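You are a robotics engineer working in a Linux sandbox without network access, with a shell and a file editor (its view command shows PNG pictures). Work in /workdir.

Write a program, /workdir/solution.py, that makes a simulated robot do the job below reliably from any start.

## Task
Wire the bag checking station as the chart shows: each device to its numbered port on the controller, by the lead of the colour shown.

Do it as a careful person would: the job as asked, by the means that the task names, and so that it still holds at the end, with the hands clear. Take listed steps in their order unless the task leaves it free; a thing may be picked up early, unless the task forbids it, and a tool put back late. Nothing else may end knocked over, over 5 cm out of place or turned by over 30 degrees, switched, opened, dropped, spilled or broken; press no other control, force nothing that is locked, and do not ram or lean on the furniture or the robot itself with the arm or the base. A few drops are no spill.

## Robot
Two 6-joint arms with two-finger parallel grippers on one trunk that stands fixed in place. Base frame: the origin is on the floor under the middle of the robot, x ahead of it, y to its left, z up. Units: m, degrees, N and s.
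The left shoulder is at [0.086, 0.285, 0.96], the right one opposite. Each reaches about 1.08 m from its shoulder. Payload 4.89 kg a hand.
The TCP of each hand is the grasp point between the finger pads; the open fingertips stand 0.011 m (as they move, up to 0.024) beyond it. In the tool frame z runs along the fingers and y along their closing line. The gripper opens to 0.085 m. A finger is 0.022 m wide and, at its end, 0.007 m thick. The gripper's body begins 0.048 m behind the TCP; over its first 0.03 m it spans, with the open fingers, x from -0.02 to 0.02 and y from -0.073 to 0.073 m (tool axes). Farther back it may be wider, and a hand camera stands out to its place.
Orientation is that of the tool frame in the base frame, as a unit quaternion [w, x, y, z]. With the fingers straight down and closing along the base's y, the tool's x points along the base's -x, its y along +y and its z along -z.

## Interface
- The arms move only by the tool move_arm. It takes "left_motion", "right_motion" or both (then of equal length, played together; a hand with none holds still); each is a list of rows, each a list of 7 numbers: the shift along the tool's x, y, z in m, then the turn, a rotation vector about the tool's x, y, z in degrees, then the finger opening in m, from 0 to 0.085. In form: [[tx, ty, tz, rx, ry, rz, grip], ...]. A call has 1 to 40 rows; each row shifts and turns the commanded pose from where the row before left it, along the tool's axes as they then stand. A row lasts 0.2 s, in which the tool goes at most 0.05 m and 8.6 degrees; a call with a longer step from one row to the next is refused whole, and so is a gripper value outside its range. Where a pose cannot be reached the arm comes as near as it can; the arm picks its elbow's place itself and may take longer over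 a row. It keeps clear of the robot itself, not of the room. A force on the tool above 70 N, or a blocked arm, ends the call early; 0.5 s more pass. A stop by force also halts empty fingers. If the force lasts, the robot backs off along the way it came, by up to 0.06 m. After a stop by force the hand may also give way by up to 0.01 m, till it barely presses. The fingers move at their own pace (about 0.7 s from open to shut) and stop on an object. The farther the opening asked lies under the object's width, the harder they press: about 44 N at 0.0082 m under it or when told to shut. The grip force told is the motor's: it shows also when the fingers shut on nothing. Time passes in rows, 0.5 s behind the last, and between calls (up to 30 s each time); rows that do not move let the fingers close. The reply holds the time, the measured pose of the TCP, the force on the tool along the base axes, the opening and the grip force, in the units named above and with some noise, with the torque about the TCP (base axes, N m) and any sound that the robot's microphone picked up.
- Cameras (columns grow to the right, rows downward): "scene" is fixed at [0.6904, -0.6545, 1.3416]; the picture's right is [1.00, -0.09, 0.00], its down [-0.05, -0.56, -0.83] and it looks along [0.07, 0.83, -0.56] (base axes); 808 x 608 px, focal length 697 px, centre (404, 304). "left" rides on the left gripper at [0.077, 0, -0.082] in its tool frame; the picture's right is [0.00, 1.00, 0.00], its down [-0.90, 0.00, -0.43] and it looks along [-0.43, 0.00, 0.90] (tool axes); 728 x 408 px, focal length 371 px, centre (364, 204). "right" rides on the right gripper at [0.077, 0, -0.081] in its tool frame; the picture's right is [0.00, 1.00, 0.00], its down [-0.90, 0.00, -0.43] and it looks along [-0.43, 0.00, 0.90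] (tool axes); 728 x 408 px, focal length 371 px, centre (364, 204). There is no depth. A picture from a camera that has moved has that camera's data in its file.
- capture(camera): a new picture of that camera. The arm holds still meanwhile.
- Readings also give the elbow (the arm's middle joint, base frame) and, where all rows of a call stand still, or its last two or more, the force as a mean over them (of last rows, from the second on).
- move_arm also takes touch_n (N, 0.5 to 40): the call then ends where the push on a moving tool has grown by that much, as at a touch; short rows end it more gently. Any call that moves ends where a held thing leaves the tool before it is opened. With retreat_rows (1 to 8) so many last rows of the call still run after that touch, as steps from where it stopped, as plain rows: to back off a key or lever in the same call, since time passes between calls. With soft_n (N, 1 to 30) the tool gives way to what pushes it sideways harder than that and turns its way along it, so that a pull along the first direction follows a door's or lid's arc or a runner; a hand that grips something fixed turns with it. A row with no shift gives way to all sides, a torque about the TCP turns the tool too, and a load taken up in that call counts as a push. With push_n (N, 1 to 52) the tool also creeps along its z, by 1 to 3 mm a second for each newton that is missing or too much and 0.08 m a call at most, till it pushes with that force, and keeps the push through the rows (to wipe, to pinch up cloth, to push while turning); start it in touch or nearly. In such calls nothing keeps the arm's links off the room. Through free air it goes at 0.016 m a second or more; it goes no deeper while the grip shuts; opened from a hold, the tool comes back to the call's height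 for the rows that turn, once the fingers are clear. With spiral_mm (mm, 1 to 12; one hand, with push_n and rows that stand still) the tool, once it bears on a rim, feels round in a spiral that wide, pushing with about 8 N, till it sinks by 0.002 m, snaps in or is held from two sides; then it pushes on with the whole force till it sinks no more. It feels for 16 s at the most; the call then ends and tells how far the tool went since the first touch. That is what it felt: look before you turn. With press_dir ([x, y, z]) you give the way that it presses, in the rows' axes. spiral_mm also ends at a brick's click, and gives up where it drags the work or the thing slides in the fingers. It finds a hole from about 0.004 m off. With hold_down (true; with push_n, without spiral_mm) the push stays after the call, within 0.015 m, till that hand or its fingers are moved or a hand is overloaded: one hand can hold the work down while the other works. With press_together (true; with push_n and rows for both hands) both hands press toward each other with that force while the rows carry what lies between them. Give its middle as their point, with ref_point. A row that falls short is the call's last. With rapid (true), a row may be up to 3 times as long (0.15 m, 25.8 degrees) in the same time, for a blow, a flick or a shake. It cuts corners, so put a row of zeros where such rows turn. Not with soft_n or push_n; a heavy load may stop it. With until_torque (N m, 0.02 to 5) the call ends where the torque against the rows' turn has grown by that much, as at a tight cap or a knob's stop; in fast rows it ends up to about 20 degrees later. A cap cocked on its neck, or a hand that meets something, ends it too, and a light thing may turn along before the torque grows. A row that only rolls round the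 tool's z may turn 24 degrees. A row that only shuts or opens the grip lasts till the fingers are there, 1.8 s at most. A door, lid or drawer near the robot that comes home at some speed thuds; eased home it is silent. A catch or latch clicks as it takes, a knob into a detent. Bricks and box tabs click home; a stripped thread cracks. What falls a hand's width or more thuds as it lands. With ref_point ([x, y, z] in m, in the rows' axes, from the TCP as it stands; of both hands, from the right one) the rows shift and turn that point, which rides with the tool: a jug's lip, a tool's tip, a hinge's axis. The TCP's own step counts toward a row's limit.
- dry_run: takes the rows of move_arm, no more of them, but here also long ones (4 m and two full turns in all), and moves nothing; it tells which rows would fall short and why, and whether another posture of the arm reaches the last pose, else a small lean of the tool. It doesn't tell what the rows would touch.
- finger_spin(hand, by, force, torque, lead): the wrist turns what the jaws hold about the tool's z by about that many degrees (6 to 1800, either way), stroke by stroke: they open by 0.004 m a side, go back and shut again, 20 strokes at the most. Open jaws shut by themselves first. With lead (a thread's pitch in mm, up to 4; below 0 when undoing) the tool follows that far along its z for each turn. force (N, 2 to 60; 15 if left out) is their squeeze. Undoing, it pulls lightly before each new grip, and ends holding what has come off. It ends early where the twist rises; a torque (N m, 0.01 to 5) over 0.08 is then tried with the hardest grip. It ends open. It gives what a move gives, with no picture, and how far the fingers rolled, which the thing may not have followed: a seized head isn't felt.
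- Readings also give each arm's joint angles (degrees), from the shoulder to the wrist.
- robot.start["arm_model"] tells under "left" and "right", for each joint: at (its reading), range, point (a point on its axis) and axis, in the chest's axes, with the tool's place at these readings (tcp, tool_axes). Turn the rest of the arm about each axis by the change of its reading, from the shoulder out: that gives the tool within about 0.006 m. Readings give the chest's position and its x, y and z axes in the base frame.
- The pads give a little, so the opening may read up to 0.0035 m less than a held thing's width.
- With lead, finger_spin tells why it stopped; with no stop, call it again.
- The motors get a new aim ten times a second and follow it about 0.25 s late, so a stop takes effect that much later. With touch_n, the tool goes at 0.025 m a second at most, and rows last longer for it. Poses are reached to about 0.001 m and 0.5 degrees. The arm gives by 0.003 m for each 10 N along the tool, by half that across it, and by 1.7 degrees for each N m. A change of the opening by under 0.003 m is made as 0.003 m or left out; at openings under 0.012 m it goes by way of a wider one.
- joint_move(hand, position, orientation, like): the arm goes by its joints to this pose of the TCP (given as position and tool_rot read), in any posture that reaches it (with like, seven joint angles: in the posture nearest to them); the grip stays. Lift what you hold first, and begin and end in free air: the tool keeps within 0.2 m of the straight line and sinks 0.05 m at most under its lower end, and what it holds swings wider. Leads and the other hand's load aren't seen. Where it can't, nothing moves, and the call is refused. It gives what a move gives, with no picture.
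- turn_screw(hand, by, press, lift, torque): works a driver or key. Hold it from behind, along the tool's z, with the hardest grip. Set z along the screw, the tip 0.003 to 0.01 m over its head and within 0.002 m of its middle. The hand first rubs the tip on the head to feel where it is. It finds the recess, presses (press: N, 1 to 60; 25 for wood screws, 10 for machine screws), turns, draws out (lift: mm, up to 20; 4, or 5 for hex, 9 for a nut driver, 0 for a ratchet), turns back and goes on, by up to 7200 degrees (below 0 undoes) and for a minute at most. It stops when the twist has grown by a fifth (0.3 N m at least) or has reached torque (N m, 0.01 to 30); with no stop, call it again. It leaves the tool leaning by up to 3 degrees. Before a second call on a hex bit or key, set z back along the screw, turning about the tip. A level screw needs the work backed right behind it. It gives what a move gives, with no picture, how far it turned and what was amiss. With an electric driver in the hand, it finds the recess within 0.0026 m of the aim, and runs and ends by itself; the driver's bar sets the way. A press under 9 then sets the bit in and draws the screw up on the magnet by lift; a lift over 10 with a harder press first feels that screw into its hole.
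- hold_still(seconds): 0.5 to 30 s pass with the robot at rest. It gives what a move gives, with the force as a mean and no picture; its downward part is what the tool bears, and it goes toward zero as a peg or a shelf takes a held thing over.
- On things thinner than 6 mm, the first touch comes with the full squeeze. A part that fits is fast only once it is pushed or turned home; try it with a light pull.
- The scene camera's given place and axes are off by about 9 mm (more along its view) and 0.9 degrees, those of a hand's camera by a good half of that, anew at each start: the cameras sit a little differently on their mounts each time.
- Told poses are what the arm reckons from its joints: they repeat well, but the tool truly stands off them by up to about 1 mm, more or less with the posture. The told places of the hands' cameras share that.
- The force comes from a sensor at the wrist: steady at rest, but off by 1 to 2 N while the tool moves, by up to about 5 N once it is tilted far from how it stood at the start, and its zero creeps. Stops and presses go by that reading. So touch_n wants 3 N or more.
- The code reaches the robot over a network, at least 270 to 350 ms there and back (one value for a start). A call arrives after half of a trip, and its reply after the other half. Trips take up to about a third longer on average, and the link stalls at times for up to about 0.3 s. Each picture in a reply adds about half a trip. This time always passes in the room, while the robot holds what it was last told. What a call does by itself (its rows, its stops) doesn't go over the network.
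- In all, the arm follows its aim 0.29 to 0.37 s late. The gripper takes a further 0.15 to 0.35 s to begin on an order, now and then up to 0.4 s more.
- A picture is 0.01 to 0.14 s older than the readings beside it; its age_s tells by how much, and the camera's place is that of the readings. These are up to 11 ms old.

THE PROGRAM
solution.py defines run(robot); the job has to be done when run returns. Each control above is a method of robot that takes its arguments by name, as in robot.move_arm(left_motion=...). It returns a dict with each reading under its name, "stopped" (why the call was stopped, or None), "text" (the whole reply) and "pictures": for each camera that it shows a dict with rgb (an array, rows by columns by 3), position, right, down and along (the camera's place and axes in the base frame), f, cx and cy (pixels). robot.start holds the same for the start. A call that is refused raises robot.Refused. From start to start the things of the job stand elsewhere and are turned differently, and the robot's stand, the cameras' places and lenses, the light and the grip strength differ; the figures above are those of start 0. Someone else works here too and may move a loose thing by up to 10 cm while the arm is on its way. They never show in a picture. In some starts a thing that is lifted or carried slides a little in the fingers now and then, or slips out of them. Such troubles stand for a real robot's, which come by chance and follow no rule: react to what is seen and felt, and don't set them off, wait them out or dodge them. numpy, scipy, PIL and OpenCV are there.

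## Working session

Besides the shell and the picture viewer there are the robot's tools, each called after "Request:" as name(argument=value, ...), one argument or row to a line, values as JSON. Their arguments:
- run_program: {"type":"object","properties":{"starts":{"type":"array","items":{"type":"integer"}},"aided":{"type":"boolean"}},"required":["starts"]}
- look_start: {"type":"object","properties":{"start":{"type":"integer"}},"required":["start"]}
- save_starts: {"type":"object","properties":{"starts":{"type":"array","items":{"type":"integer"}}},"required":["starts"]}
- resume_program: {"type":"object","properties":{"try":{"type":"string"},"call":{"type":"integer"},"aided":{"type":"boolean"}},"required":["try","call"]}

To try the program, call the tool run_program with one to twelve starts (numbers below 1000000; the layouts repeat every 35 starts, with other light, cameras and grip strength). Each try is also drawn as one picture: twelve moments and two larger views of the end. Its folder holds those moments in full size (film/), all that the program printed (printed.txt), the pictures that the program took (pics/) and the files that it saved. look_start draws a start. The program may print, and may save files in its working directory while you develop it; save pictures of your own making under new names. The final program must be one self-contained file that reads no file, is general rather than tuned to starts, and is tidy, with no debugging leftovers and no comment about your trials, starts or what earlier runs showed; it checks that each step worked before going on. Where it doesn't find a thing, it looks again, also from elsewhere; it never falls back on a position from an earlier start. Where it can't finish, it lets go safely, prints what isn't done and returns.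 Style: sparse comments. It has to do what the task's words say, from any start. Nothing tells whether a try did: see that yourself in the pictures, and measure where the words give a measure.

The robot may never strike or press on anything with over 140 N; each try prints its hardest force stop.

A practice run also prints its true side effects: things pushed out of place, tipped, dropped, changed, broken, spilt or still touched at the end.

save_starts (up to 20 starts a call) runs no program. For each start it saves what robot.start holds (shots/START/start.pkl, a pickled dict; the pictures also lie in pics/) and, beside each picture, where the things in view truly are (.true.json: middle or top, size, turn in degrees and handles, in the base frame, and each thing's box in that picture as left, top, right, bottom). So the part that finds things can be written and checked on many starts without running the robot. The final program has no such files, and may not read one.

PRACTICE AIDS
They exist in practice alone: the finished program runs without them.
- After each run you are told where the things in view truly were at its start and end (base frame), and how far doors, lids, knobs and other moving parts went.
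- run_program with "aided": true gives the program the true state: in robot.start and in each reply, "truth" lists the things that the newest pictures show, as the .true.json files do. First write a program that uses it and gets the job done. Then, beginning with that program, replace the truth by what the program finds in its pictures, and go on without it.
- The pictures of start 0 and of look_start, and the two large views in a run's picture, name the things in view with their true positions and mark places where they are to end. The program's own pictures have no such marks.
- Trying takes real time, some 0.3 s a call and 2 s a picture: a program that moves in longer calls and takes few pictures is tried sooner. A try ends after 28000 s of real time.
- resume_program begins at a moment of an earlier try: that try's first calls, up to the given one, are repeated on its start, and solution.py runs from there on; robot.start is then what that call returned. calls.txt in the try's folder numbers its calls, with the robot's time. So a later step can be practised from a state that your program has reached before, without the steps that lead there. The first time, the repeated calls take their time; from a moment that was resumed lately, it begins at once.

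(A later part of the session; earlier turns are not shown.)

View /workdir/view/a.png

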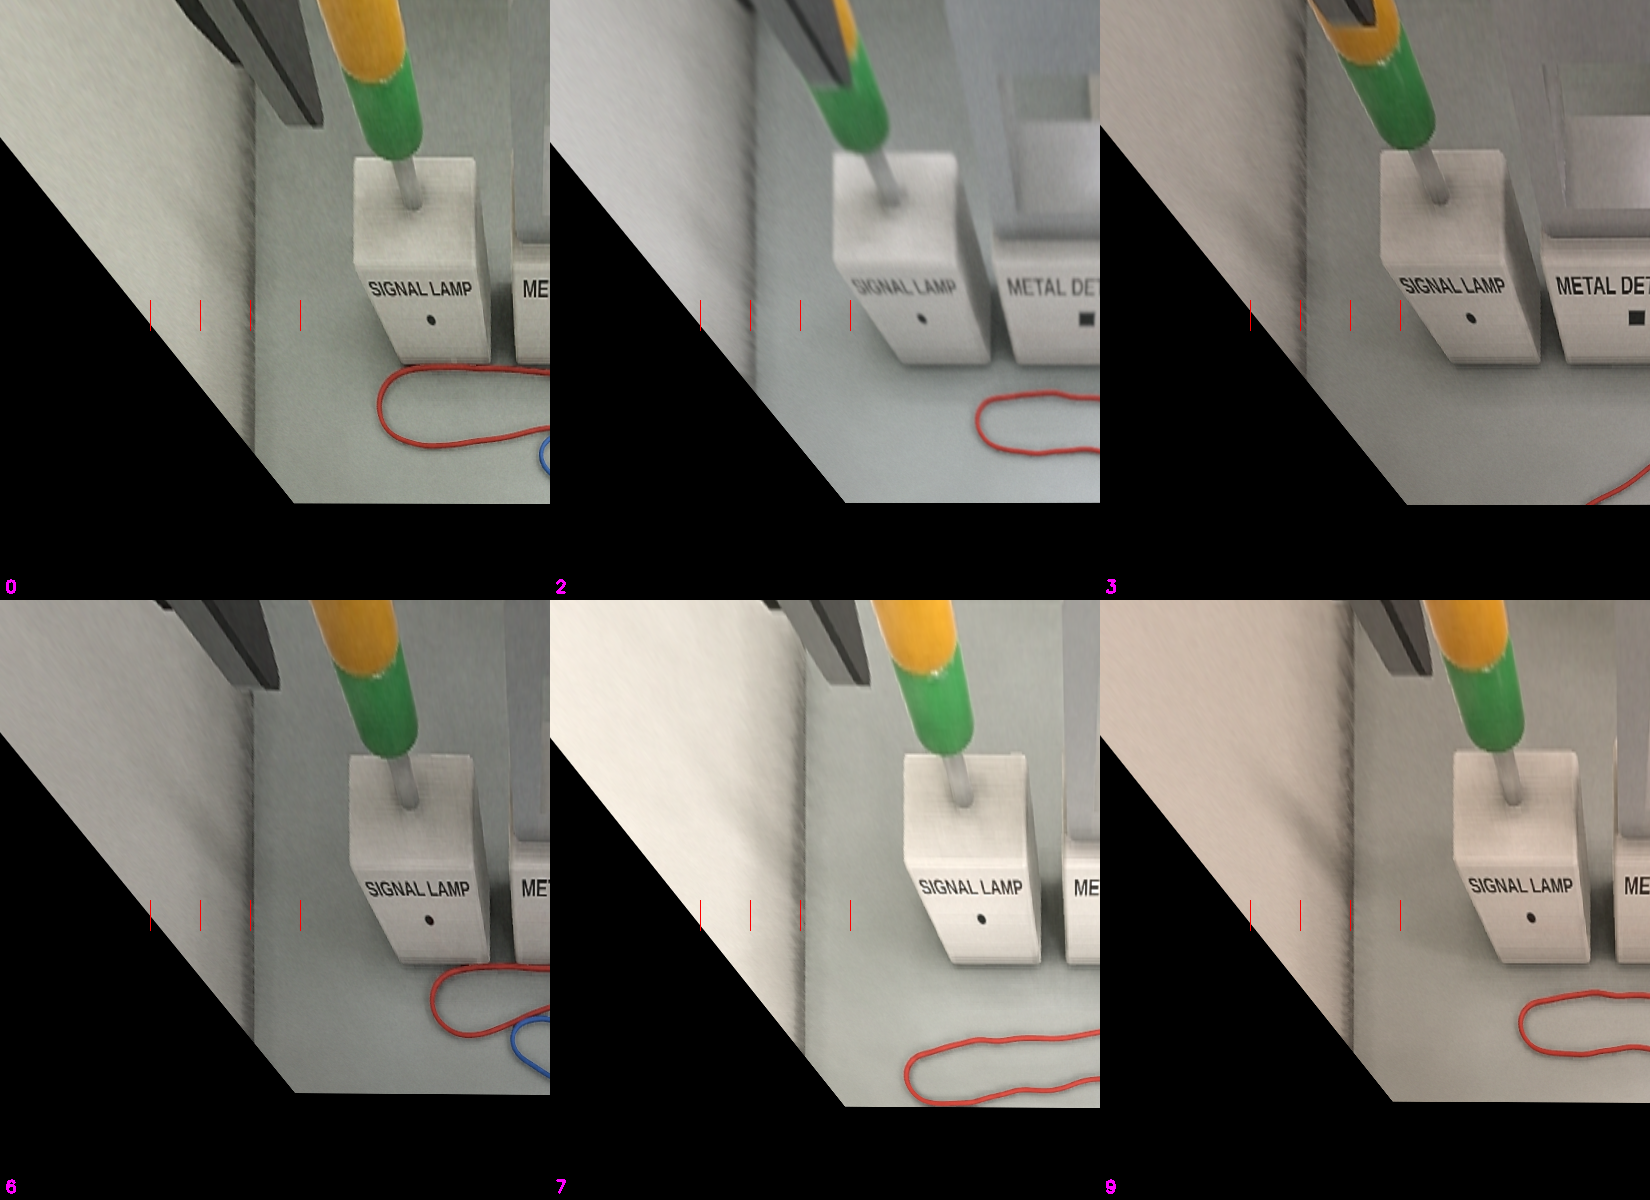

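```bash
cd /workdir; cut -c1-170 runs/014_start6/trace.txt | sed -n '/STEP yellow/,$p' | grep -vE "find_plugs|plan_grasp|PICK|CARRY|come_down|STEP" | head -64; cut -c1-170 runs/014_start0/trace.txt | sed -n '/STEP green/,/STEP red/p' | grep -E "find_plugs|plan_|!!|look_again"
```

```text
186   look_again  -> y(0.6991,0.0480,0.7475 h57 p-1 r0 f1.00) 
188   feel  -> True [0.694  0.0397 0.7666] F[1.3, 1.0, 1.0]
190   grip right 0.0000 -> None (0.0139, 29.9)
191 INSERT right y(0.6990,0.0473,0.7476 h57 p-1 r0 f0.92) [-0.0025, 0.0, 0.0224] P(-0.2370,0.7788)
192   fit_held  -> y(0.8479,-0.2379,0.7782 h-0 p1 r-0 f0.84) 
192   sight_port  -> [0.8859, -0.237, 0.7788] 
196   feel  -> False [ 0.8537 -0.2353  0.7994] F[-2.9, -1.0, 0.4]
197   play {'touch_n': 38} [ 0.8612 -0.2353  0.7993] [-8.2, -1.3, 1.1] snap 
197   feel  -> False [ 0.8612 -0.2353  0.7993] F[-8.2, -1.3, 1.1]
198   grip right 0.0256 -> None (0.0257, 0.0)
207   look_again  -> y(0.6585,0.0757,0.7474 h50 p-1 r0 f0.99) 
210   feel  -> True [0.6531 0.069  0.7667] F[1.1, 0.3, 1.0]
212   grip right 0.0000 -> None (0.0136, 29.3)
213 INSERT right y(0.6582,0.0750,0.7477 h51 p-3 r-0 f0.92) [-0.0012, 0.0, 0.0221] P(0.1347,0.7768)
214   fit_held  -> y(0.8438,0.1337,0.7757 h0 p1 r-0 f0.80) 
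214   sight_port  -> [0.8863, 0.1347, 0.7768] 
218   feel  -> False [0.8543 0.1364 0.798 ] F[-4.5, -1.6, 0.4]
219   feel  -> False [0.8597 0.1367 0.7965] F[-26.1, -7.2, 1.4]
220   feel  -> False [0.8656 0.1349 0.796 ] F[-19.1, -9.4, 1.2]
221   feel  -> False [0.8663 0.1346 0.796 ] F[-23.2, -9.5, 1.4]
224   fit_held  -> y(0.8399,0.1330,0.7740 h-1 p8 r-0 f0.81) 
224   sight_port  -> [0.8863, 0.1347, 0.7768] 
224   !! insert the hand has no room for its way
224 LET_GO right
226   feel  -> False [0.7761 0.1351 0.7697] F[0.7, -0.2, -0.1]
227   grip right 0.0256 -> None (0.026, 0.3)
236   look_again  -> y(0.7759,0.1329,0.7475 h54 p-1 r0 f1.00) 
240   feel  -> True [0.7701 0.1257 0.7668] F[1.3, 0.1, 1.4]
242   grip right 0.0000 -> None (0.0139, 29.9)
243 INSERT right y(0.7756,0.1320,0.7476 h54 p-4 r0 f0.86) [-0.0019, -0.0, 0.0223] P(0.1347,0.7768)
244   fit_held  -> y(0.8442,0.1329,0.7761 h-0 p2 r-0 f0.80) 
244   sight_port  -> [0.8863, 0.1347, 0.7768] 
248   feel  -> False [0.8542 0.1365 0.7977] F[-5.4, -2.8, 0.2]
249   feel  -> False [0.8594 0.1365 0.7976] F[-21.1, -5.7, 0.3]
250   feel  -> False [0.8625 0.1365 0.7977] F[-22.2, -6.3, 0.7]
251   feel  -> False [0.8678 0.1348 0.7997] F[-15.9, -8.4, 3.3]
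253   fit_held  -> y(0.8411,0.1346,0.7762 h-1 p-0 r-0 f0.86) 
253   sight_port  -> [0.8863, 0.1347, 0.7768] 
257   feel  -> False [0.8638 0.1349 0.7993] F[-3.3, -4.3, 0.9]
258   feel  -> False [0.868  0.135  0.7996] F[-21.2, -10.6, 3.2]
259   feel  -> False [0.8681 0.135  0.7996] F[-25.8, -9.1, 3.2]
260   feel  -> False [0.8681 0.135  0.7996] F[-25.6, -9.0, 3.5]
263   fit_held  -> y(0.8451,0.1332,0.7783 h-1 p-1 r-0 f0.85) 
263   sight_port  -> [0.8863, 0.1347, 0.7768] 
267   feel  -> False [0.8636 0.1373 0.7971] F[-5.5, -0.8, 0.5]
268   feel  -> False [0.8658 0.1375 0.7964] F[-24.4, -4.3, 1.7]
269   feel  -> False [0.866  0.1374 0.7963] F[-24.2, -4.7, 0.7]
270   feel  -> False [0.8677 0.1372 0.7962] F[-24.0, -3.5, 0.8]
272   !! insert the plug did not click in
272 LET_GO right
274   feel  -> False [0.776  0.1375 0.77  ] F[0.8, -0.6, -0.2]
275   grip right 0.0259 -> None (0.026, 0.5)
284   look_again  -> y(0.7725,0.1347,0.7474 h54 p-1 r0 f0.99) 
286   feel  -> True [0.7667 0.1271 0.7668] F[1.2, 0.8, 1.3]
288   grip right 0.0000 -> None (0.0139, 30.4)
289 INSERT right y(0.7725,0.1340,0.7476 h54 p-3 r0 f0.85) [-0.0021, -0.0, 0.0227] P(0.1347,0.7768)
290   fit_held  -> y(0.8453,0.1332,0.7757 h0 p2 r-0 f0.80) 
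290   sight_port  -> [0.8863, 0.1347, 0.7768] 
294   feel  -> False [0.8538 0.1364 0.7992] F[-4.5, -3.0, 0.5]
295   play {'touch_n': 38} [0.8627 0.1347 0.7993] [-8.2, -6.9, 1.1] snap 
295   feel  -> False [0.8627 0.1347 0.7993] F[-8.2, -6.9, 1.1]
296   grip right 0.0259 -> None (0.0257, 0.1)
297 LET_GO left
298 LET_GO right
 49   find_plugs  -> g(0.8216,0.0289,0.7479 h50 p-4 r-4 f0.87) g(0.8412,-0.0138,0.7478 h56 p1 r-6 f0.85) 
 49   plan_grasp  -> G(0.838,-0.014 h56 t20 w0.028 c0) 
 51   look_again  -> g(0.8425,-0.0128,0.7475 h56 p-2 r0 f0.98) 
 51   plan_grasp  -> None 
 51   !! pick there is no room to take the plug
 58   find_plugs  -> g(0.8217,0.0288,0.7478 h51 p-2 r-3 f0.85) g(0.8412,-0.0139,0.7478 h55 p-0 r-4 f0.81) 
 58   plan_grasp  -> G(0.838,-0.014 h55 t20 w0.028 c0) 
 60   look_again  -> g(0.8423,-0.0131,0.7474 h56 p-2 r0 f0.98) 
 60   plan_grasp  -> G(0.839,-0.013 h56 t20 w0.028 c0) 
 80   find_plugs  -> g(0.8091,0.0061,0.7479 h40 p-0 r-2 f0.88) 
 80   plan_grasp  -> G(0.808,0.005 h40 t20 w0.032 c0) 
 82   look_again  -> g(0.8101,0.0066,0.7475 h40 p-3 r0 f0.98) 
 82   plan_grasp  -> G(0.809,0.005 h40 t20 w0.032 c0) 
```

```bash
cd /workdir; ls; ls src tools dev; wc -l src/*; ls runs 2>/dev/null | tail -30
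```

```text
dev
pics
runs
shots
solution.py
src
start0
tools
view
dev:
base.py
e1.py
e2.py
e3.py
e4.py
e5.py
e6.py
e7.py
e8.py
hook.py

src:
00_head.py
10_view.py
15_colour.py
20_station.py
25_chart.py
30_plug.py
35_table.py
40_plan.py
50_arms.py
60_job.py

tools:
ba0.py
build.sh
lg.py
load.py
m2.py
mont.py
mp.py
st.py
t_cal.py
t_det.py
t_dim.py
t_plan.py
t_port.py
t_prof.py
t_strip.py
t_wall.py
   41 src/00_head.py
  103 src/10_view.py
   30 src/15_colour.py
  220 src/20_station.py
   75 src/25_chart.py
  137 src/30_plug.py
  150 src/35_table.py
  195 src/40_plan.py
   81 src/50_arms.py
  329 src/60_job.py
 1361 total
002_start1
004_start0
005_start0
006_start0
007_start0
008_start0
008_start1
008_start10
008_start11
008_start2
008_start3
008_start4
008_start5
008_start6
008_start7
008_start8
008_start9
009_start6
010_start6
011_start1
011_start6
011_start9
012_start6
013_start1
014_start0
014_start1
014_start6
014_start9
```

```bash
cd /workdir; cat src/00_head.py src/10_view.py src/15_colour.py src/20_station.py
```

```text
"""Wires the bag checking station as its chart shows."""
from contextlib import suppress
from dataclasses import dataclass
from functools import cache
from itertools import combinations, product

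import cv2
import numpy as np
from scipy.ndimage import gaussian_filter1d, map_coordinates
from scipy.optimize import least_squares, linear_sum_assignment
from scipy.spatial import cKDTree
from scipy.spatial.transform import Rotation

HANDS = ("left", "right")
UP = np.array([0.0, 0.0, 1.0])


class Trouble(Exception):
    """A step did not work."""


def turn(axis, degrees):
    return Rotation.from_euler(axis, degrees, degrees=True).as_matrix()


def toward(heading):
    return turn("z", heading)[:, 0]


def heading_of(vector):
    return float(np.degrees(np.arctan2(vector[1], vector[0])))


def wrap(degrees):
    return (degrees + 180) % 360 - 180


def tool_axes(heading, tilt, roll=0.0):
    """Fingers down, leaning forward along the heading, the camera behind them."""
    return turn("z", heading) @ turn("x", roll) @ turn("y", -tilt) @ np.diag([-1.0, 1.0, -1.0])


# ---------------------------------------------------------------- cameras

class View:
    """A picture of a hand camera; its place follows that camera's mount correction."""

    def __init__(self, picture, hand, mounts, tool, opening):
        self.rgb = np.ascontiguousarray(picture["rgb"])
        self.hand, self.mounts, self.tool, self.opening = hand, mounts, tool, opening
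        self.told_place = np.array(picture["position"], float)
        axes = np.array([picture["right"], picture["down"], picture["along"]], float).T
        self.told_axes = Rotation.from_matrix(axes).as_matrix()
        self.lens = np.array([[picture["f"], 0, picture["cx"] - 0.5],
                              [0, picture["f"], picture["cy"] - 0.5], [0, 0, 1]])
        self.grey = cv2.cvtColor(self.rgb, cv2.COLOR_RGB2GRAY)
        self.kept = {}

    def pose(self, mount=None):
        mount = self.mounts[self.hand] if mount is None else mount
        return (self.told_place + self.told_axes @ mount[:3],
                self.told_axes @ cv2.Rodrigues(mount[3:].copy())[0])

    def pixels(self, points):
        place, axes = self.pose()
        local = (np.asarray(points) - place) @ axes @ self.lens.T
        return local[..., :2] / np.maximum(local[..., 2:], 1e-4)

    def rays(self, pixels, mount=None):
        place, axes = self.pose(mount)
        pixels = np.asarray(pixels, float)
        flat = (pixels - self.lens[:2, 2]) / self.lens[0, 0]
        rays = np.concatenate([flat, np.ones_like(flat[..., :1])], -1) @ axes.T
        return place, rays / np.linalg.norm(rays, axis=-1, keepdims=True)

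    def on_plane(self, pixels, point, normal):
        place, rays = self.rays(pixels)
        return place + rays * ((point - place) @ normal / (rays @ normal))[..., None]

    def flatten(self, image, corner, column_step, row_step, size):
        """The image as it falls on a plane grid."""
        place, axes = self.pose()
        grid = self.lens @ axes.T @ np.array([column_step, row_step, corner - place]).T
        return cv2.warpPerspective(image, grid, size, flags=cv2.INTER_LINEAR | cv2.WARP_INVERSE_MAP)

    def clear(self):
        """1 where the hand's own fingers cannot be in the picture."""
        if "clear" not in self.kept:
            mask = np.ones(self.grey.shape, np.uint8)
            place, axes = self.tool
            for part in finger_parts(self.opening, 0.003):
                hull = cv2.convexHull(np.clip(self.pixels(place + part @ axes.T), -3e3, 3e3).astype(np.int32))
                cv2.fillConvexPoly(mask, hull, 0)
            mask[:2] = mask[-2:] = mask[:, :2] = mask[:, -2:] = 0
            self.kept["clear"] = mask
        return self.kept["clear"]


def fingertip(opening):
    """How far the fingertips stand beyond the TCP."""
    return np.sqrt(0.0575 ** 2 - (opening / 2 - 0.0055) ** 2) - 0.0329


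def box_corners(xs, ys, zs):
    return np.array([[x, y, z] for x in xs for y in ys for z in zs])


def finger_parts(opening, margin=0.0):
    """Convex pieces of both fingers and their links, in tool axes."""
    tip, half, m = fingertip(opening), opening / 2, margin

    def cut(x, inner, outer, z):
        return box_corners((-x - m, x + m), (inner - m, outer + m), (z,))

    knuckle = cut(0.014, half, half + 0.031, tip - 0.047)
    root = cut(0.011, half, half + 0.015, tip - 0.034)
    pieces = [np.vstack([cut(0.011, half, half + 0.007, tip + m), root]),
              np.vstack([root, knuckle]),
              np.vstack([cut(0.0195, half, half + 0.014, tip - 0.039), cut(0.0195, 0.007, 0.02, -0.075)]),
              np.vstack([knuckle, cut(0.014, 0.045, 0.068, -0.068 - 0.2 * opening)])]
    return pieces + [piece * [1, -1, 1] for piece in pieces]


def meet(places, rays, owner, count):
    """For each owner, the point nearest to all of its rays."""
    across = np.eye(3) - rays[:, :, None] * rays[:, None, :]
    left, right = np.zeros((count, 3, 3)), np.zeros((count, 3))
    np.add.at(left, owner, across)
    np.add.at(right, owner, np.einsum("nij,nj->ni", across, places))
    return np.linalg.solve(left + 1e-9 * np.eye(3), right[..., None])[..., 0]


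def peak(score):
    """The highest value of a score map and its place to a fraction of a cell."""
    row, column = np.unravel_index(np.argmax(score), score.shape)
    if not (0 < row < score.shape[0] - 1 and 0 < column < score.shape[1] - 1):
        return -1.0, np.array([column, row], float)

    def shift(a, b, c):
        return 0.5 * (a - c) / min(a - 2 * b + c, -1e-9)

    return float(score[row, column]), np.array([column + shift(*score[row, column - 1:column + 2]),
                                                row + shift(*score[row - 1:row + 2, column])])


# ---------------------------------------------------------------- colours

HUES = {"red": 3.0, "yellow": 49.0, "green": 125.0, "blue": 219.0}
CHROMA = {"red": (1.0, -0.5, -0.5), "yellow": (0.5, 0.5, -1.0), "green": (-0.5, 1.0, -0.5), "blue": (-1.0, 0.0, 1.0)}


def balanced(view):
    """The picture with its colour cast taken out, the usual grey at 1."""
    if "balanced" not in view.kept:
        rgb = cv2.GaussianBlur(view.rgb.astype(np.float32), (0, 0), 0.6)
        some = rgb[::4, ::4].reshape(-1, 3)
        some = some[some.sum(1) >= np.percentile(some.sum(1), 55)]
        view.kept["balanced"] = rgb / np.maximum(np.median(some, 0), 1)
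    return view.kept["balanced"]


def chroma(view, colour):
    if ("chroma", colour) not in view.kept:
        view.kept["chroma", colour] = balanced(view) @ np.float32(CHROMA[colour])
    return view.kept["chroma", colour]


def colour_mask(view, colour):
    if ("mask", colour) not in view.kept:
        hue, saturation, value = cv2.split(cv2.cvtColor(balanced(view), cv2.COLOR_RGB2HSV))
        near = np.abs(wrap(hue - HUES[colour])) < (20 if colour in ("red", "yellow") else 28)
        view.kept["mask", colour] = (near & (saturation > 0.3) & (saturation * value > 0.13)).astype(np.uint8)
    return view.kept["mask", colour]


# ---------------------------------------------------------------- the station

@dataclass
class Front:
    """The upright plane of the boxes' fronts; heading points into the boxes."""
    point: np.ndarray
    heading: float

    @property
    def inward(self):
        return toward(self.heading)

    @property
    def rightward(self):
        return toward(self.heading - 90)

    def gap(self, points):
        return (self.point - points) @ self.inward

    def along(self, points):
        return (points - self.point) @ self.rightward

    def at(self, along, z):
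        return self.point * [1, 1, 0] + np.multiply.outer(along, self.rightward) + np.multiply.outer(z, UP)


class Strip:
    """A part of the front plane, drawn as seen from straight ahead."""

    def __init__(self, front, middle, half_width, half_height, cell):
        self.cell, self.right = cell, front.rightward
        self.size = (2 * round(half_width / cell) + 1, 2 * round(half_height / cell) + 1)
        self.corner = middle - (self.right * (self.size[0] // 2) - UP * (self.size[1] // 2)) * cell

    def draw(self, view, image=None):
        image = view.grey.astype(np.float32) if image is None else image
        return view.flatten(image, self.corner, self.right * self.cell, -UP * self.cell, self.size)

    def point(self, cells):
        cells = np.asarray(cells, float) * self.cell
        return self.corner + cells[..., :1] * self.right - cells[..., 1:] * UP


def stereo_points(first, second):
    sift = cv2.SIFT_create(contrastThreshold=0.015)
    found = [sift.detectAndCompute(cv2.normalize(v.grey, None, 0, 255, cv2.NORM_MINMAX), v.clear())
             for v in (first, second)]
    if min(len(keys) for keys, _ in found) < 2:
        return np.zeros((0, 3))
    (place_a, rays_a), (place_b, rays_b) = [v.rays([k.pt for k in keys])
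                                            for v, (keys, _) in zip((first, second), found)]
    normals = np.cross(rays_a, place_b - place_a)
    normals /= np.linalg.norm(normals, axis=1, keepdims=True)
    allowed = (np.abs(normals @ rays_b.T) < 0.012).astype(np.uint8)
    pairs = np.array([(m[0].queryIdx, m[0].trainIdx)
                      for m in cv2.BFMatcher().knnMatch(found[0][1], found[1][1], 2, allowed)
                      if len(m) == 2 and m[0].distance < 0.75 * m[1].distance], int).reshape(-1, 2)
    count = len(pairs)
    points = meet(np.repeat([place_a, place_b], count, 0), np.vstack([rays_a[pairs[:, 0]], rays_b[pairs[:, 1]]]),
                  np.tile(np.arange(count), 2), count)
    depth = np.einsum("ni,ni->n", points - place_a, rays_a[pairs[:, 0]])
    return points[(depth > 0.1) & (depth < 0.8)]


def upright_plane(points):
    """The upright plane before the robot that carries the widest spread of marks."""
    best, front = 0, None
    for heading in np.arange(-30.0, 30.1, 0.5):
        depth, along = points @ toward(heading), points @ toward(heading - 90)
        for distance in np.unique(np.round(depth / 0.003)) * 0.003:
            on = np.abs(depth - distance) < 0.006
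            if on.sum() > best:
                low, high = np.percentile(points[on, 2], (15, 85))
                cells = {(round(a / 0.01), round(z / 0.012)) for a, z in zip(along[on], points[on, 2])}
                score = len(cells) * min(1.0, (high - low) / 0.02) ** 2
                if score > best:
                    middle = np.median(points[on], 0)
                    best, front = score, Front(middle + toward(heading) * (np.median(depth[on]) - middle @ toward(heading)), heading)
    if best < 15:
        raise Trouble("the fronts of the boxes were not found")
    return front


def follow_marks(views, front, reach):
    """Corners on the front plane, each with its pixel in every view that shows it."""
    strip, half = Strip(front, front.point, 0.55, 0.055, 0.0005), 14
    search = round(reach / strip.cell)
    drawn = [cv2.GaussianBlur(strip.draw(v), (0, 0), 1.0) for v in views]
    valid = [cv2.erode(strip.draw(v, v.clear()), np.ones((2 * half + 1,) * 2), borderValue=0) for v in views]
    grid = strip.point(np.stack(np.meshgrid(np.arange(strip.size[0]), np.arange(strip.size[1])), -1))
    nearness = [ok / np.linalg.norm(grid - v.pose()[0], axis=-1) for v, ok in zip(views, valid)]
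    nearest, tracks = np.argmax(nearness, 0), []
    for k, image in enumerate(drawn):
        corners = cv2.goodFeaturesToTrack(image, 40, 0.08, 14, mask=valid[k] * (nearest == k), blockSize=9)
        for x, y in ([] if corners is None else corners[:, 0].astype(int)):
            patch = image[y - half:y + half + 1, x - half:x + half + 1]
            track = [(k, views[k].pixels(strip.point((x, y))))]
            for j, other in enumerate(drawn):
                if j == k or not valid[j][y, x]:
                    continue
                left, top = max(0, x - half - search), max(0, y - half - search)
                area = other[top:y + half + search + 1, left:x + half + search + 1]
                score, place = peak(cv2.matchTemplate(area, patch, cv2.TM_CCOEFF_NORMED))
                if score > 0.85:
                    track.append((j, views[j].pixels(strip.point(place + (left + half, top + half)))))
            if len(track) >= 3:
                tracks.append(track)
    return tracks


def adjust_mount(views, tracks):
    """The mount correction that makes the rays of each mark meet, and the marks."""
    owner = np.array([k for k, track in enumerate(tracks) for _ in track])
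    shown = np.array([j for track in tracks for j, _ in track])
    pixels = np.array([p for track in tracks for _, p in track])

    def misses(mount):
        places, rays = np.zeros((2, len(owner), 3))
        for j, view in enumerate(views):
            places[shown == j], rays[shown == j] = view.rays(pixels[shown == j], mount)
        points = meet(places, rays, owner, len(tracks))
        seen = points[owner] - places
        return np.cross(seen / np.linalg.norm(seen, axis=1, keepdims=True), rays) * views[0].lens[0, 0], points

    mount, good = views[0].mounts[views[0].hand], np.ones(len(tracks), bool)
    for limit in (3.0, 1.5, 1.2):
        mount = least_squares(lambda m: np.r_[misses(m)[0][good[owner]].ravel(), m[:3] / 0.005, m[3:] / 0.01],
                              mount, loss="soft_l1", f_scale=0.5, x_scale=0.01).x
        miss, points = misses(mount)
        worst = np.zeros(len(tracks))
        np.maximum.at(worst, owner, np.linalg.norm(miss, axis=1))
        good = worst < max(limit, np.median(worst))
    return mount, points[good]


def calibrate(views, front):
    """Corrects one camera's mount; gives the front plane as this camera sees it."""
    for reach in (0.012, 0.004):
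        tracks = follow_marks(views, front, reach)
        if len(tracks) < 15:
            raise Trouble("too few marks on the boxes to set the camera by")
        views[0].mounts[views[0].hand], points = adjust_mount(views, tracks)
        along, gap = front.along(points), front.gap(points)
        line = least_squares(lambda c: c[0] + c[1] * along - gap, [np.median(gap), 0.0],
                             loss="cauchy", f_scale=0.0005).x
        front = Front(front.point - line[0] * front.inward, front.heading - np.degrees(line[1]))
    return front


@dataclass(eq=False)
class Port:
    place: np.ndarray
    shape: str
    on_controller: bool
    name: str = ""
    seated: str = ""


def port_pattern(shape, on_controller, cell):
    """A dark hole with a thin light rim, on a dark or a light face."""
    fine = cell / 4
    across, down = (4 * (2 * round(half / cell) + 1) for half in ((0.011, 0.0085) if shape == "square" else (0.008, 0.008)))
    x, y = np.meshgrid((np.arange(across) - (across - 1) / 2) * fine, (np.arange(down) - (down - 1) / 2) * fine)
    outside = np.maximum(np.abs(x) - 0.0065, np.abs(y) - 0.0045) if shape == "square" else np.hypot(x, y) - 0.0032
    hole, rim, face = (0.0, 1.0, 0.1) if on_controller else (0.0, 0.8, 1.0)
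    pattern = np.select([outside < 0, outside < 0.0007], [hole, rim], face).astype(np.float32)
    return cv2.resize(cv2.GaussianBlur(pattern, (0, 0), 0.0006 / fine), None, fx=0.25, fy=0.25, interpolation=cv2.INTER_AREA)


def port_scores(views, strip, shape, on_controller):
    """How well a port fits at each cell of the strip, over the views that show that cell."""
    pattern = port_pattern(shape, on_controller, strip.cell)
    rows, columns = (n // 2 for n in pattern.shape)
    total, weights = np.zeros((2, strip.size[1], strip.size[0]), np.float32)
    for view in views:
        image = cv2.copyMakeBorder(strip.draw(view), rows, rows, columns, columns, cv2.BORDER_REPLICATE)
        weight = cv2.erode(strip.draw(view, view.clear()), np.ones(pattern.shape), borderValue=0)
        total += weight * cv2.matchTemplate(image, pattern, cv2.TM_CCOEFF_NORMED)
        weights += weight
    return total / np.maximum(weights, min(2, len(views)))


def find_ports(views, front):
    """The ports of the one row that runs along the boxes, from left to right."""
    strip = Strip(front, front.point, 0.55, 0.045, 0.0005)
    found = []
    for shape in ("square", "round"):
        for on_controller in (True, False):
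            score = port_scores(views, strip, shape, on_controller)
            tops = (score == cv2.dilate(score, np.ones((21, 21)))) & (score > (0.5 if on_controller else 0.8))
            for row, column in zip(*np.nonzero(tops)):
                place = strip.point(peak(score[row - 2:row + 3, column - 2:column + 3])[1] + (column - 2, row - 2))
                found.append((score[row, column], Port(place, shape, on_controller)))
    found.sort(key=lambda item: -item[0])
    rows = [[item for item in found if abs(item[1].place[2] - port.place[2]) < 0.0025] for _, port in found]
    ports = []
    for _, port in max(rows, key=lambda row: sum(score ** 4 for score, _ in row), default=[]):
        if all(np.linalg.norm(port.place - other.place) > 0.025 for other in ports):
            ports.append(port)
    return sorted(ports, key=lambda port: front.along(port.place))



def merged(rows, front):
    ports = []
    for port in (port for row in rows for port in row):
        if all(np.linalg.norm(port.place - other.place) > 0.025 for other in ports):
            ports.append(port)
    return sorted(ports, key=lambda port: front.along(port.place))


def sight_port(view, front, port):
    """Where this view has the port."""
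    strip = Strip(front, front.at(front.along(port.place), port.place[2]), 0.017, 0.015, 0.0004)
    score = port_scores([view], strip, port.shape, port.on_controller)
    top, cell = peak(score[22:-22, 27:-27])
    if top < 0.45:
        return strip.point(np.array(strip.size) // 2)
    return strip.point(cell + (27, 22))
```

```bash
cd /workdir; cat src/25_chart.py src/30_plug.py src/35_table.py
```

```text
# ---------------------------------------------------------------- the chart

def word_shapes(grey):
    """A line of dark lettering cut to its extent and brought to one size, with and without its outer strokes."""
    ink = 1 - grey / np.maximum(cv2.morphologyEx(grey, cv2.MORPH_CLOSE, np.ones((11, 11))), 1)
    height = len(ink)
    _, _, boxes, middles = cv2.connectedComponentsWithStats((ink > 0.45 * np.percentile(ink, 98)).astype(np.uint8))
    letters = [box for box, middle in zip(boxes[1:], middles[1:])
               if 0.2 * height < box[3] < 0.75 * height and abs(middle[1] - height / 2) < 0.25 * height]
    lines = []
    for box in sorted(letters, key=lambda box: box[0]):
        if not lines or box[0] - max(b[0] + b[2] for b in lines[-1]) > 0.9 * box[3]:
            lines.append([])
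        lines[-1].append(box)
    line = np.array(max(lines, key=lambda line: sum(box[4] for box in line), default=[]))
    shapes = []
    for part in (line, line[1:], line[:-1], line[1:-1]):
        if len(part):
            top, bottom = int(np.median(part[:, 1])), int(np.median(part[:, 1] + part[:, 3]))
            cut = ink[top:bottom, part[0, 0]:(part[:, 0] + part[:, 2]).max()]
            if cut.shape[1] > 5 * cut.shape[0] > 0:
                shape = cv2.GaussianBlur(cv2.resize(cut, (160, 16), interpolation=cv2.INTER_AREA), (0, 0), 1.3)
                shape -= shape.mean(1, keepdims=True)
                shapes.append(shape / (np.linalg.norm(shape) + 1e-9))
    return shapes


def likeness(firsts, seconds):
    return max((float((np.roll(a, shift, 1) * b).sum()) for a in firsts for b in seconds for shift in (-2, -1, 0, 1, 2)),
               default=0.0)


def device_label(views, front, port):
    """The lettering over a device's port, from each view that shows most of its place."""
    strip = Strip(front, port.place + 0.019 * UP, 0.07, 0.011, 0.0004)
    return [shape for view in views if strip.draw(view, view.clear()).mean() > 0.7 for shape in word_shapes(strip.draw(view))]


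def colour_bars(view, colour):
    """Both ends of each level stroke of a colour, the end on the robot's left first."""
    count, labels, boxes, _ = cv2.connectedComponentsWithStats(colour_mask(view, colour))
    bars = []
    for k in range(1, count):
        if boxes[k, 2] > 30 and boxes[k, 2] > 2.5 * boxes[k, 3]:
            cells = np.argwhere(labels == k)[:, ::-1]
            part = (cells[:, 0] - boxes[k, 0]) / boxes[k, 2]
            bars.append(np.array([cells[part > 0.86].mean(0), cells[part < 0.14].mean(0)]))
    return bars


def read_chart(view):
    """Top to bottom, each row's lead colour and the lettering of its device."""
    choices = [[]]
    for colour in HUES:
        choices = [rows + [(colour, bar)] for rows in choices for bar in colour_bars(view, colour)]
    grid = np.array([[end, row] for row in range(4) for end in range(2)], np.float32)
    best = (1.5, None, None)
    for rows in choices:
        rows.sort(key=lambda row: -view.rays(row[1][0])[1][2])
        ends = np.vstack([bar for _, bar in rows]).astype(np.float32)
        plane = cv2.findHomography(grid, ends)[0]
        if plane is not None:
            miss = np.abs(cv2.perspectiveTransform(grid[None], plane)[0] - ends).max()
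            best = min(best, (miss, rows, plane), key=lambda item: item[0])
    _, rows, plane = best
    if rows is None:
        raise Trouble("the chart's four rows were not found")
    chart = []
    for number, (colour, _) in enumerate(rows):
        cut = plane @ np.array([[2.1 / 400, 0, 1.05], [0, 0.8 / 50, number - 0.4], [0, 0, 1]])
        grey = cv2.warpPerspective(view.grey.astype(np.float32), cut, (400, 50), flags=cv2.INTER_CUBIC | cv2.WARP_INVERSE_MAP)
        chart.append((colour, word_shapes(grey)))
    return chart


# ---------------------------------------------------------------- plugs

def ring(x, radius):
    angles = np.arange(16) * np.pi / 8
    return np.c_[np.full(16, x), radius * np.cos(angles), radius * np.sin(angles)]


def rounded_box(half, radius):
    steps = np.vstack([np.eye(3), np.sqrt(0.5) * (1 - np.eye(3))]) * radius
    return np.vstack([(np.array(half) - radius + steps) * signs for signs in box_corners(*[(-1, 1)] * 3)])


class Model:
    """A plug about the middle of its body, x toward its tip."""

    def __init__(self, shape, length, width, height, tip):
        self.length, self.width, self.height, self.tip = length, width, height, tip
        half = length / 2
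        self.boot = np.vstack([ring(-half, 0.0036), ring(-half - 0.011, 0.0026), ring(-half - 0.016, 0.0026)])
        if shape == "square":
            self.body = rounded_box((half, width / 2, height / 2), 0.0012)
            self.metal = box_corners((half, half + tip), (-0.006, 0.006), (-0.004, 0.004))
        else:
            self.body = np.vstack([ring(half, width / 2), ring(-half + 0.001, width / 2), ring(-half, width / 2 - 0.001)])
            self.metal = np.vstack([ring(half, 0.0028), ring(half + tip, 0.002)])


MODELS = {"square": Model("square", 0.028, 0.016, 0.014, 0.012), "round": Model("round", 0.028, 0.014, 0.014, 0.009)}


@dataclass(eq=False)
class Plug:
    """pose holds the body's middle, then heading, pitch (tip up) and roll."""
    colour: str
    shape: str
    pose: np.ndarray
    fit: float = 0.0

    @property
    def model(self):
        return MODELS[self.shape]

    @property
    def place(self):
        return self.pose[:3]

    @property
    def heading(self):
        return self.pose[3]

    def points(self, local, pose=None):
        pose = self.pose if pose is None else pose
        axes = Rotation.from_euler("ZYX", pose[3:] * [1, -1, 1], degrees=True).as_matrix()
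        return pose[:3] + np.asarray(local) @ axes.T

    def tip(self):
        return self.points([self.model.length / 2 + self.model.tip, 0, 0])


def sample(image, pixels):
    return map_coordinates(image, [pixels[..., 1], pixels[..., 0]], order=1, mode="constant", output=np.float32)


def depth_inside(corners, pixels):
    """How far pixels lie inside the convex hull of the corners."""
    hull = cv2.convexHull(corners.astype(np.float32))[:, 0]
    edges = np.roll(hull, -1, 0) - hull
    inward = np.c_[-edges[:, 1], edges[:, 0]] / (np.linalg.norm(edges, axis=1, keepdims=True) + 1e-9)
    return (pixels @ inward.T - (hull * inward).sum(1)).min(1)


def outline(view, plug, count=64):
    """Points of the body on its outline in the view, with the outward ways there."""
    body = plug.model.body
    corners = view.pixels(plug.points(body))
    order = cv2.convexHull(corners.astype(np.float32), returnPoints=False)[:, 0]
    edges = corners[np.roll(order, -1)] - corners[order]
    lengths = np.linalg.norm(edges, axis=1) + 1e-9
    ends = np.cumsum(lengths)
    at = (np.arange(count) + 0.5) / count * ends[-1]
    edge = np.searchsorted(ends, at)
    part = (1 - (ends[edge] - at) / lengths[edge])[:, None]
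    local = body[order[edge]] * (1 - part) + body[np.roll(order, -1)[edge]] * part
    outward = np.c_[edges[edge, 1], -edges[edge, 0]] / lengths[edge, None]
    pixels = view.pixels(plug.points(local))
    keep = depth_inside(view.pixels(plug.points(plug.model.boot)), pixels) < -1.5
    if (view.pose()[0] - plug.place) @ toward(plug.heading) > plug.model.length / 2:
        keep &= depth_inside(view.pixels(plug.points(plug.model.metal)), pixels) < -1.0
    height, width = view.grey.shape
    keep &= np.all((pixels > 3) & (pixels < (width - 4, height - 4)), axis=1)
    return local[keep], pixels[keep], outward[keep]


def colour_edges(view, colour, pixels, outward, reach):
    """How far outward the colour ends at each pixel; NaN where it does not."""
    steps = np.arange(-reach - 3, reach + 3.01, 0.5)
    line = pixels[:, None] + steps[:, None] * outward[:, None]
    level = sample(chroma(view, colour), line)
    inside = sample(colour_mask(view, colour), line)
    fall = -gaussian_filter1d(level, 1.2, axis=1, order=1)
    middle = slice(6, len(steps) - 6)
    ends = (inside[:, :-12] + inside[:, 2:-10] > 1.2) & (level[:, 12:] < 0.45 * level[:, 1:-11])
    best = np.argmax(fall[:, middle] * ends * np.exp(-0.5 * (steps[middle] / reach) ** 2), axis=1)
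    rows = np.arange(len(pixels))
    a, b, c = (fall[rows, best + 6 + k] for k in (-1, 0, 1))
    found = steps[best + 6] + 0.5 * np.clip(0.5 * (a - c) / np.minimum(a - 2 * b + c, -1e-9), -1, 1)
    return np.where(ends[rows, best] & (b > 0), found, np.nan)


def fit_plug(views, plug, slack, reaches=(0.005, 0.003, 0.0015, 0.001), anchor=None):
    """Moves the model till its outline lies on the colour's edge; slack tells how far each figure may be off."""
    anchor = plug.pose.copy() if anchor is None else anchor
    plug, slack = Plug(plug.colour, plug.shape, plug.pose.copy()), np.array(slack, float)
    for reach in reaches:
        marks, total = [], 0
        for view in views:
            scale = view.lens[0, 0] / np.linalg.norm(plug.place - view.pose()[0])
            local, pixels, outward = outline(view, plug)
            total += len(local)
            if len(local):
                shift = colour_edges(view, plug.colour, pixels, outward, max(2.0, round(reach * scale)))
                ok = np.isfinite(shift)
                marks.append((view, local[ok], pixels[ok] + shift[ok, None] * outward[ok], outward[ok], scale))
        if sum(len(mark[1]) for mark in marks) < 12:
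            return plug

        def misses(pose):
            return np.concatenate([((view.pixels(plug.points(local, pose)) - edge) * outward).sum(1) / scale
                                   for view, local, edge, outward, scale in marks])

        soft = max(0.0003, reach / 3)
        plug.pose = least_squares(lambda pose: np.r_[soft * np.arcsinh(misses(pose) / soft) / 0.0008, (pose - anchor) / slack],
                                  plug.pose, x_scale=[0.001] * 3 + [3.0] * 3, max_nfev=6).x
    plug.fit = float(np.exp(-0.5 * (misses(plug.pose) / 0.0008) ** 2).sum() / max(total, 40))
    return plug


# ---------------------------------------------------------------- what lies on the table

def cover(view, parts, grow=0):
    """1 on the pixels of these convex pieces."""
    mask = np.zeros(view.grey.shape, np.uint8)
    for part in parts:
        corners = np.clip(view.pixels(part), -3e3, 3e3) * 16
        cv2.fillConvexPoly(mask, cv2.convexHull(corners.astype(np.int32)), 1, shift=4)
    return cv2.dilate(mask, disc(grow))


def disc(radius):
    return cv2.getStructuringElement(cv2.MORPH_ELLIPSE, (2 * round(radius) + 1,) * 2)


def magnification(view, place):
    return view.lens[0, 0] / np.linalg.norm(place - view.pose()[0])


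def evidence(view, colour):
    """1 on the colour, 0 off it, a half where another lead or the hand may hide it."""
    if ("evidence", colour) not in view.kept:
        others = cv2.dilate(np.max([colour_mask(view, c) for c in HUES if c != colour], 0), disc(1))
        level = np.where(colour_mask(view, colour), 1.0, 0.5 * others)
        view.kept["evidence", colour] = np.where(view.clear(), level - 0.5, 0.0).astype(np.float32)
    return view.kept["evidence", colour]


def lying_scores(views, colour, shape, places, headings):
    """How well a level plug explains the colour at each place and heading, from -1 to 1."""
    model = MODELS[shape]
    x, y = model.length / 2, model.width / 2
    groups = [(0.40, [(a * x, b * y, 0, 0) for a in (-0.8, -0.4, 0, 0.4, 0.8) for b in (-0.7, 0, 0.7)]),
              (0.20, [(-x - a, 0, 0, 0) for a in (0.004, 0.008, 0.012, 0.016)]),
              (-0.15, [(x, b * y, 1, 0) for b in (-0.6, 0, 0.6)] + [(x + 0.004, 0, 1, 0)]),
              (-0.15, [(a * x, b * y, 0, b) for a in (-0.7, 0, 0.7) for b in (-1, 1)]),
              (-0.10, [(-x - a, b * y, -1, 0) for a in (0.001, 0.006) for b in (-1, 1)])]
    marks = np.array([mark for _, group in groups for mark in group])
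    weights = np.concatenate([[weight / len(group)] * len(group) for weight, group in groups])
    axes = np.array([turn("z", heading)[:, :2] for heading in headings])
    offsets, outward = (np.einsum("hij,mj->hmi", axes, marks[:, k:k + 2]) for k in (0, 2))
    total = 0
    for view in views:
        sight = places - view.pose()[0]
        lean = np.einsum("hmi,pi->phm", outward, sight / np.abs(sight[:, 2:]))
        points = places[:, None, None] + offsets + outward * (0.002 + 0.4 * model.height * np.abs(lean))[..., None]
        total = total + 2 * sample(evidence(view, colour), view.pixels(points)) @ weights
    return total / len(views)


def plug_parts(plug):
    return [plug.points(part) for part in (plug.model.body, plug.model.boot, plug.model.metal)]


def likeliest_plugs(view, colour, shape, height, front):
    """Rough poses of what looks like plugs at this height."""
    cell, corner = 0.002, front.at(-0.8, height)
    flat = view.flatten(evidence(view, colour) + 0.5, corner, front.rightward * cell, -front.inward * cell, (800, 220))
    own = view.flatten(colour_mask(view, colour), corner, front.rightward * cell, -front.inward * cell, (800, 220))
    filled = cv2.filter2D(flat, -1, disc(3) / disc(3).sum(), borderType=cv2.BORDER_CONSTANT)
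    some = cv2.filter2D(own.astype(np.float32), -1, disc(3) / disc(3).sum(), borderType=cv2.BORDER_CONSTANT)
    rows, columns = np.nonzero((filled > 0.7) & (some > 0.35) & ~cv2.erode(own, disc(11)).astype(bool))
    if not len(rows):
        return []
    places = (corner + np.outer(columns, front.rightward * cell) - np.outer(rows, front.inward * cell))[:1500]
    headings = np.arange(-180, 180, 10.0)
    scores = lying_scores([view], colour, shape, places, headings)
    found = []
    while scores.max() > 0.45 and len(found) < 6:
        k, h = np.unravel_index(np.argmax(scores), scores.shape)
        found.append(Plug(colour, shape, np.r_[places[k], headings[h], 0, 0]))
        scores[np.linalg.norm(places - places[k], axis=1) < 0.011] = -1
    return found


def shows(view, plug):
    return sample(view.clear(), view.pixels(plug.points(plug.model.body))).mean() > 0.9


def apart(first, second):
    """The least distance between the axes of two plugs' bodies."""
    axis = np.outer(np.linspace(-0.011, 0.011, 7), [1, 0, 0])
    return cKDTree(first.points(axis)).query(second.points(axis))[0].min()


def find_plugs(views, colour, shape, table, front, seated=()):
    """The loose plugs of a lead, the surest first."""
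    found = []
    for view in views:
        for guess in likeliest_plugs(view, colour, shape, table + MODELS[shape].height / 2, front):
            if any(np.linalg.norm(guess.place - plug.place) < 0.004 and abs(wrap(guess.heading - plug.heading)) < 20
                   and plug.fit > 0.7 for plug in found):
                continue
            showing = [v for v in views if shows(v, guess)]
            slack = [0.01, 0.01, 0.004 if len(showing) > 1 else 0.001, 20, 6, 6 if shape == "square" else 0.1]
            plug = fit_plug(showing, guess, slack) if showing else guess
            if plug.fit > 0.3:
                if plug.place[2] < guess.place[2] + 0.003:
                    plug = fit_plug(showing, plug, [0.01, 0.01, 0.0002, *slack[3:]], (0.002, 0.001), guess.pose)
                likeness = lying_scores(showing, colour, shape, plug.place[None], [plug.heading])[0, 0]
                plug.fit = min(plug.fit, 1.0) * likeness
                found.append(plug)
    plugs = []
    for plug in sorted(found, key=lambda plug: -plug.fit):
        if plug.fit > 0.2 and all(apart(plug, other) > 0.009 for other in [*plugs, *seated]):
            plugs.append(plug)
    return plugs[:2 - len(seated)]


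def look_again(view, plug, bench):
    """The plug as a close view has it."""
    guesses = [plug] + [guess for guess in likeliest_plugs(view, plug.colour, plug.shape, plug.place[2], bench.front)
                        if np.linalg.norm(guess.place - plug.place) < 0.01]
    slack = [0.01, 0.01, 0.0007, 20, 4, 6 if plug.shape == "square" else 0.1]
    found = max((fit_plug([view], guess, slack) for guess in guesses), key=lambda found: found.fit)
    if found.fit < 0.4:
        raise Trouble("the plug is no longer where it was")
    return found


def fit_held(view, plug, held):
    """The plug between the fingers, which may have slid or swung in them."""
    place, axes = view.tool
    heading = heading_of(axes[:, 1]) - 90
    pitch = np.degrees(np.arctan2(axes[:, 2] @ toward(heading), -axes[2, 2])) - TILT
    best = None
    for slide, swing in ((0, 0), (0.006, 0), (-0.006, 0), (0, 20), (0, -20)):
        middle = place + axes @ held + slide * toward(heading)
        guess = Plug(plug.colour, plug.shape, np.r_[middle, heading, pitch + swing, 0])
        found = fit_plug([view], guess, [0.003, 0.002, 0.003, 1, 6, 1], reaches=(0.004, 0.002, 0.001, 0.001))
        if best is None or found.fit > best.fit + 0.03:
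            best = found
        if best.fit > 0.9:
            break
    if best.fit < 0.5:
        raise Trouble("the plug does not sit well in the fingers")
    return best


def cord_offset(view, colour, pinch, table):
    """The shift across the fingers that brings the cord midway between them."""
    across, steps = toward(pinch.heading + 90), np.arange(-0.008, 0.0081, 0.0005)
    middle = pinch.point * [1, 1, 0] + (table + 0.002) * UP - 0.006 * (pinch.tilt > 0) * toward(pinch.heading)
    points = middle + np.multiply.outer(steps, across) + np.multiply.outer([-0.004, 0, 0.004], toward(pinch.heading))[:, None]
    levels = gaussian_filter1d(sample(colour_mask(view, colour), view.pixels(points)).mean(0), 3)
    best = np.argmax(levels * (1 - 30 * np.abs(steps)))
    if levels[best] < 0.5:
        raise Trouble("the cord is no longer where it was")
    return steps[best] * across
```

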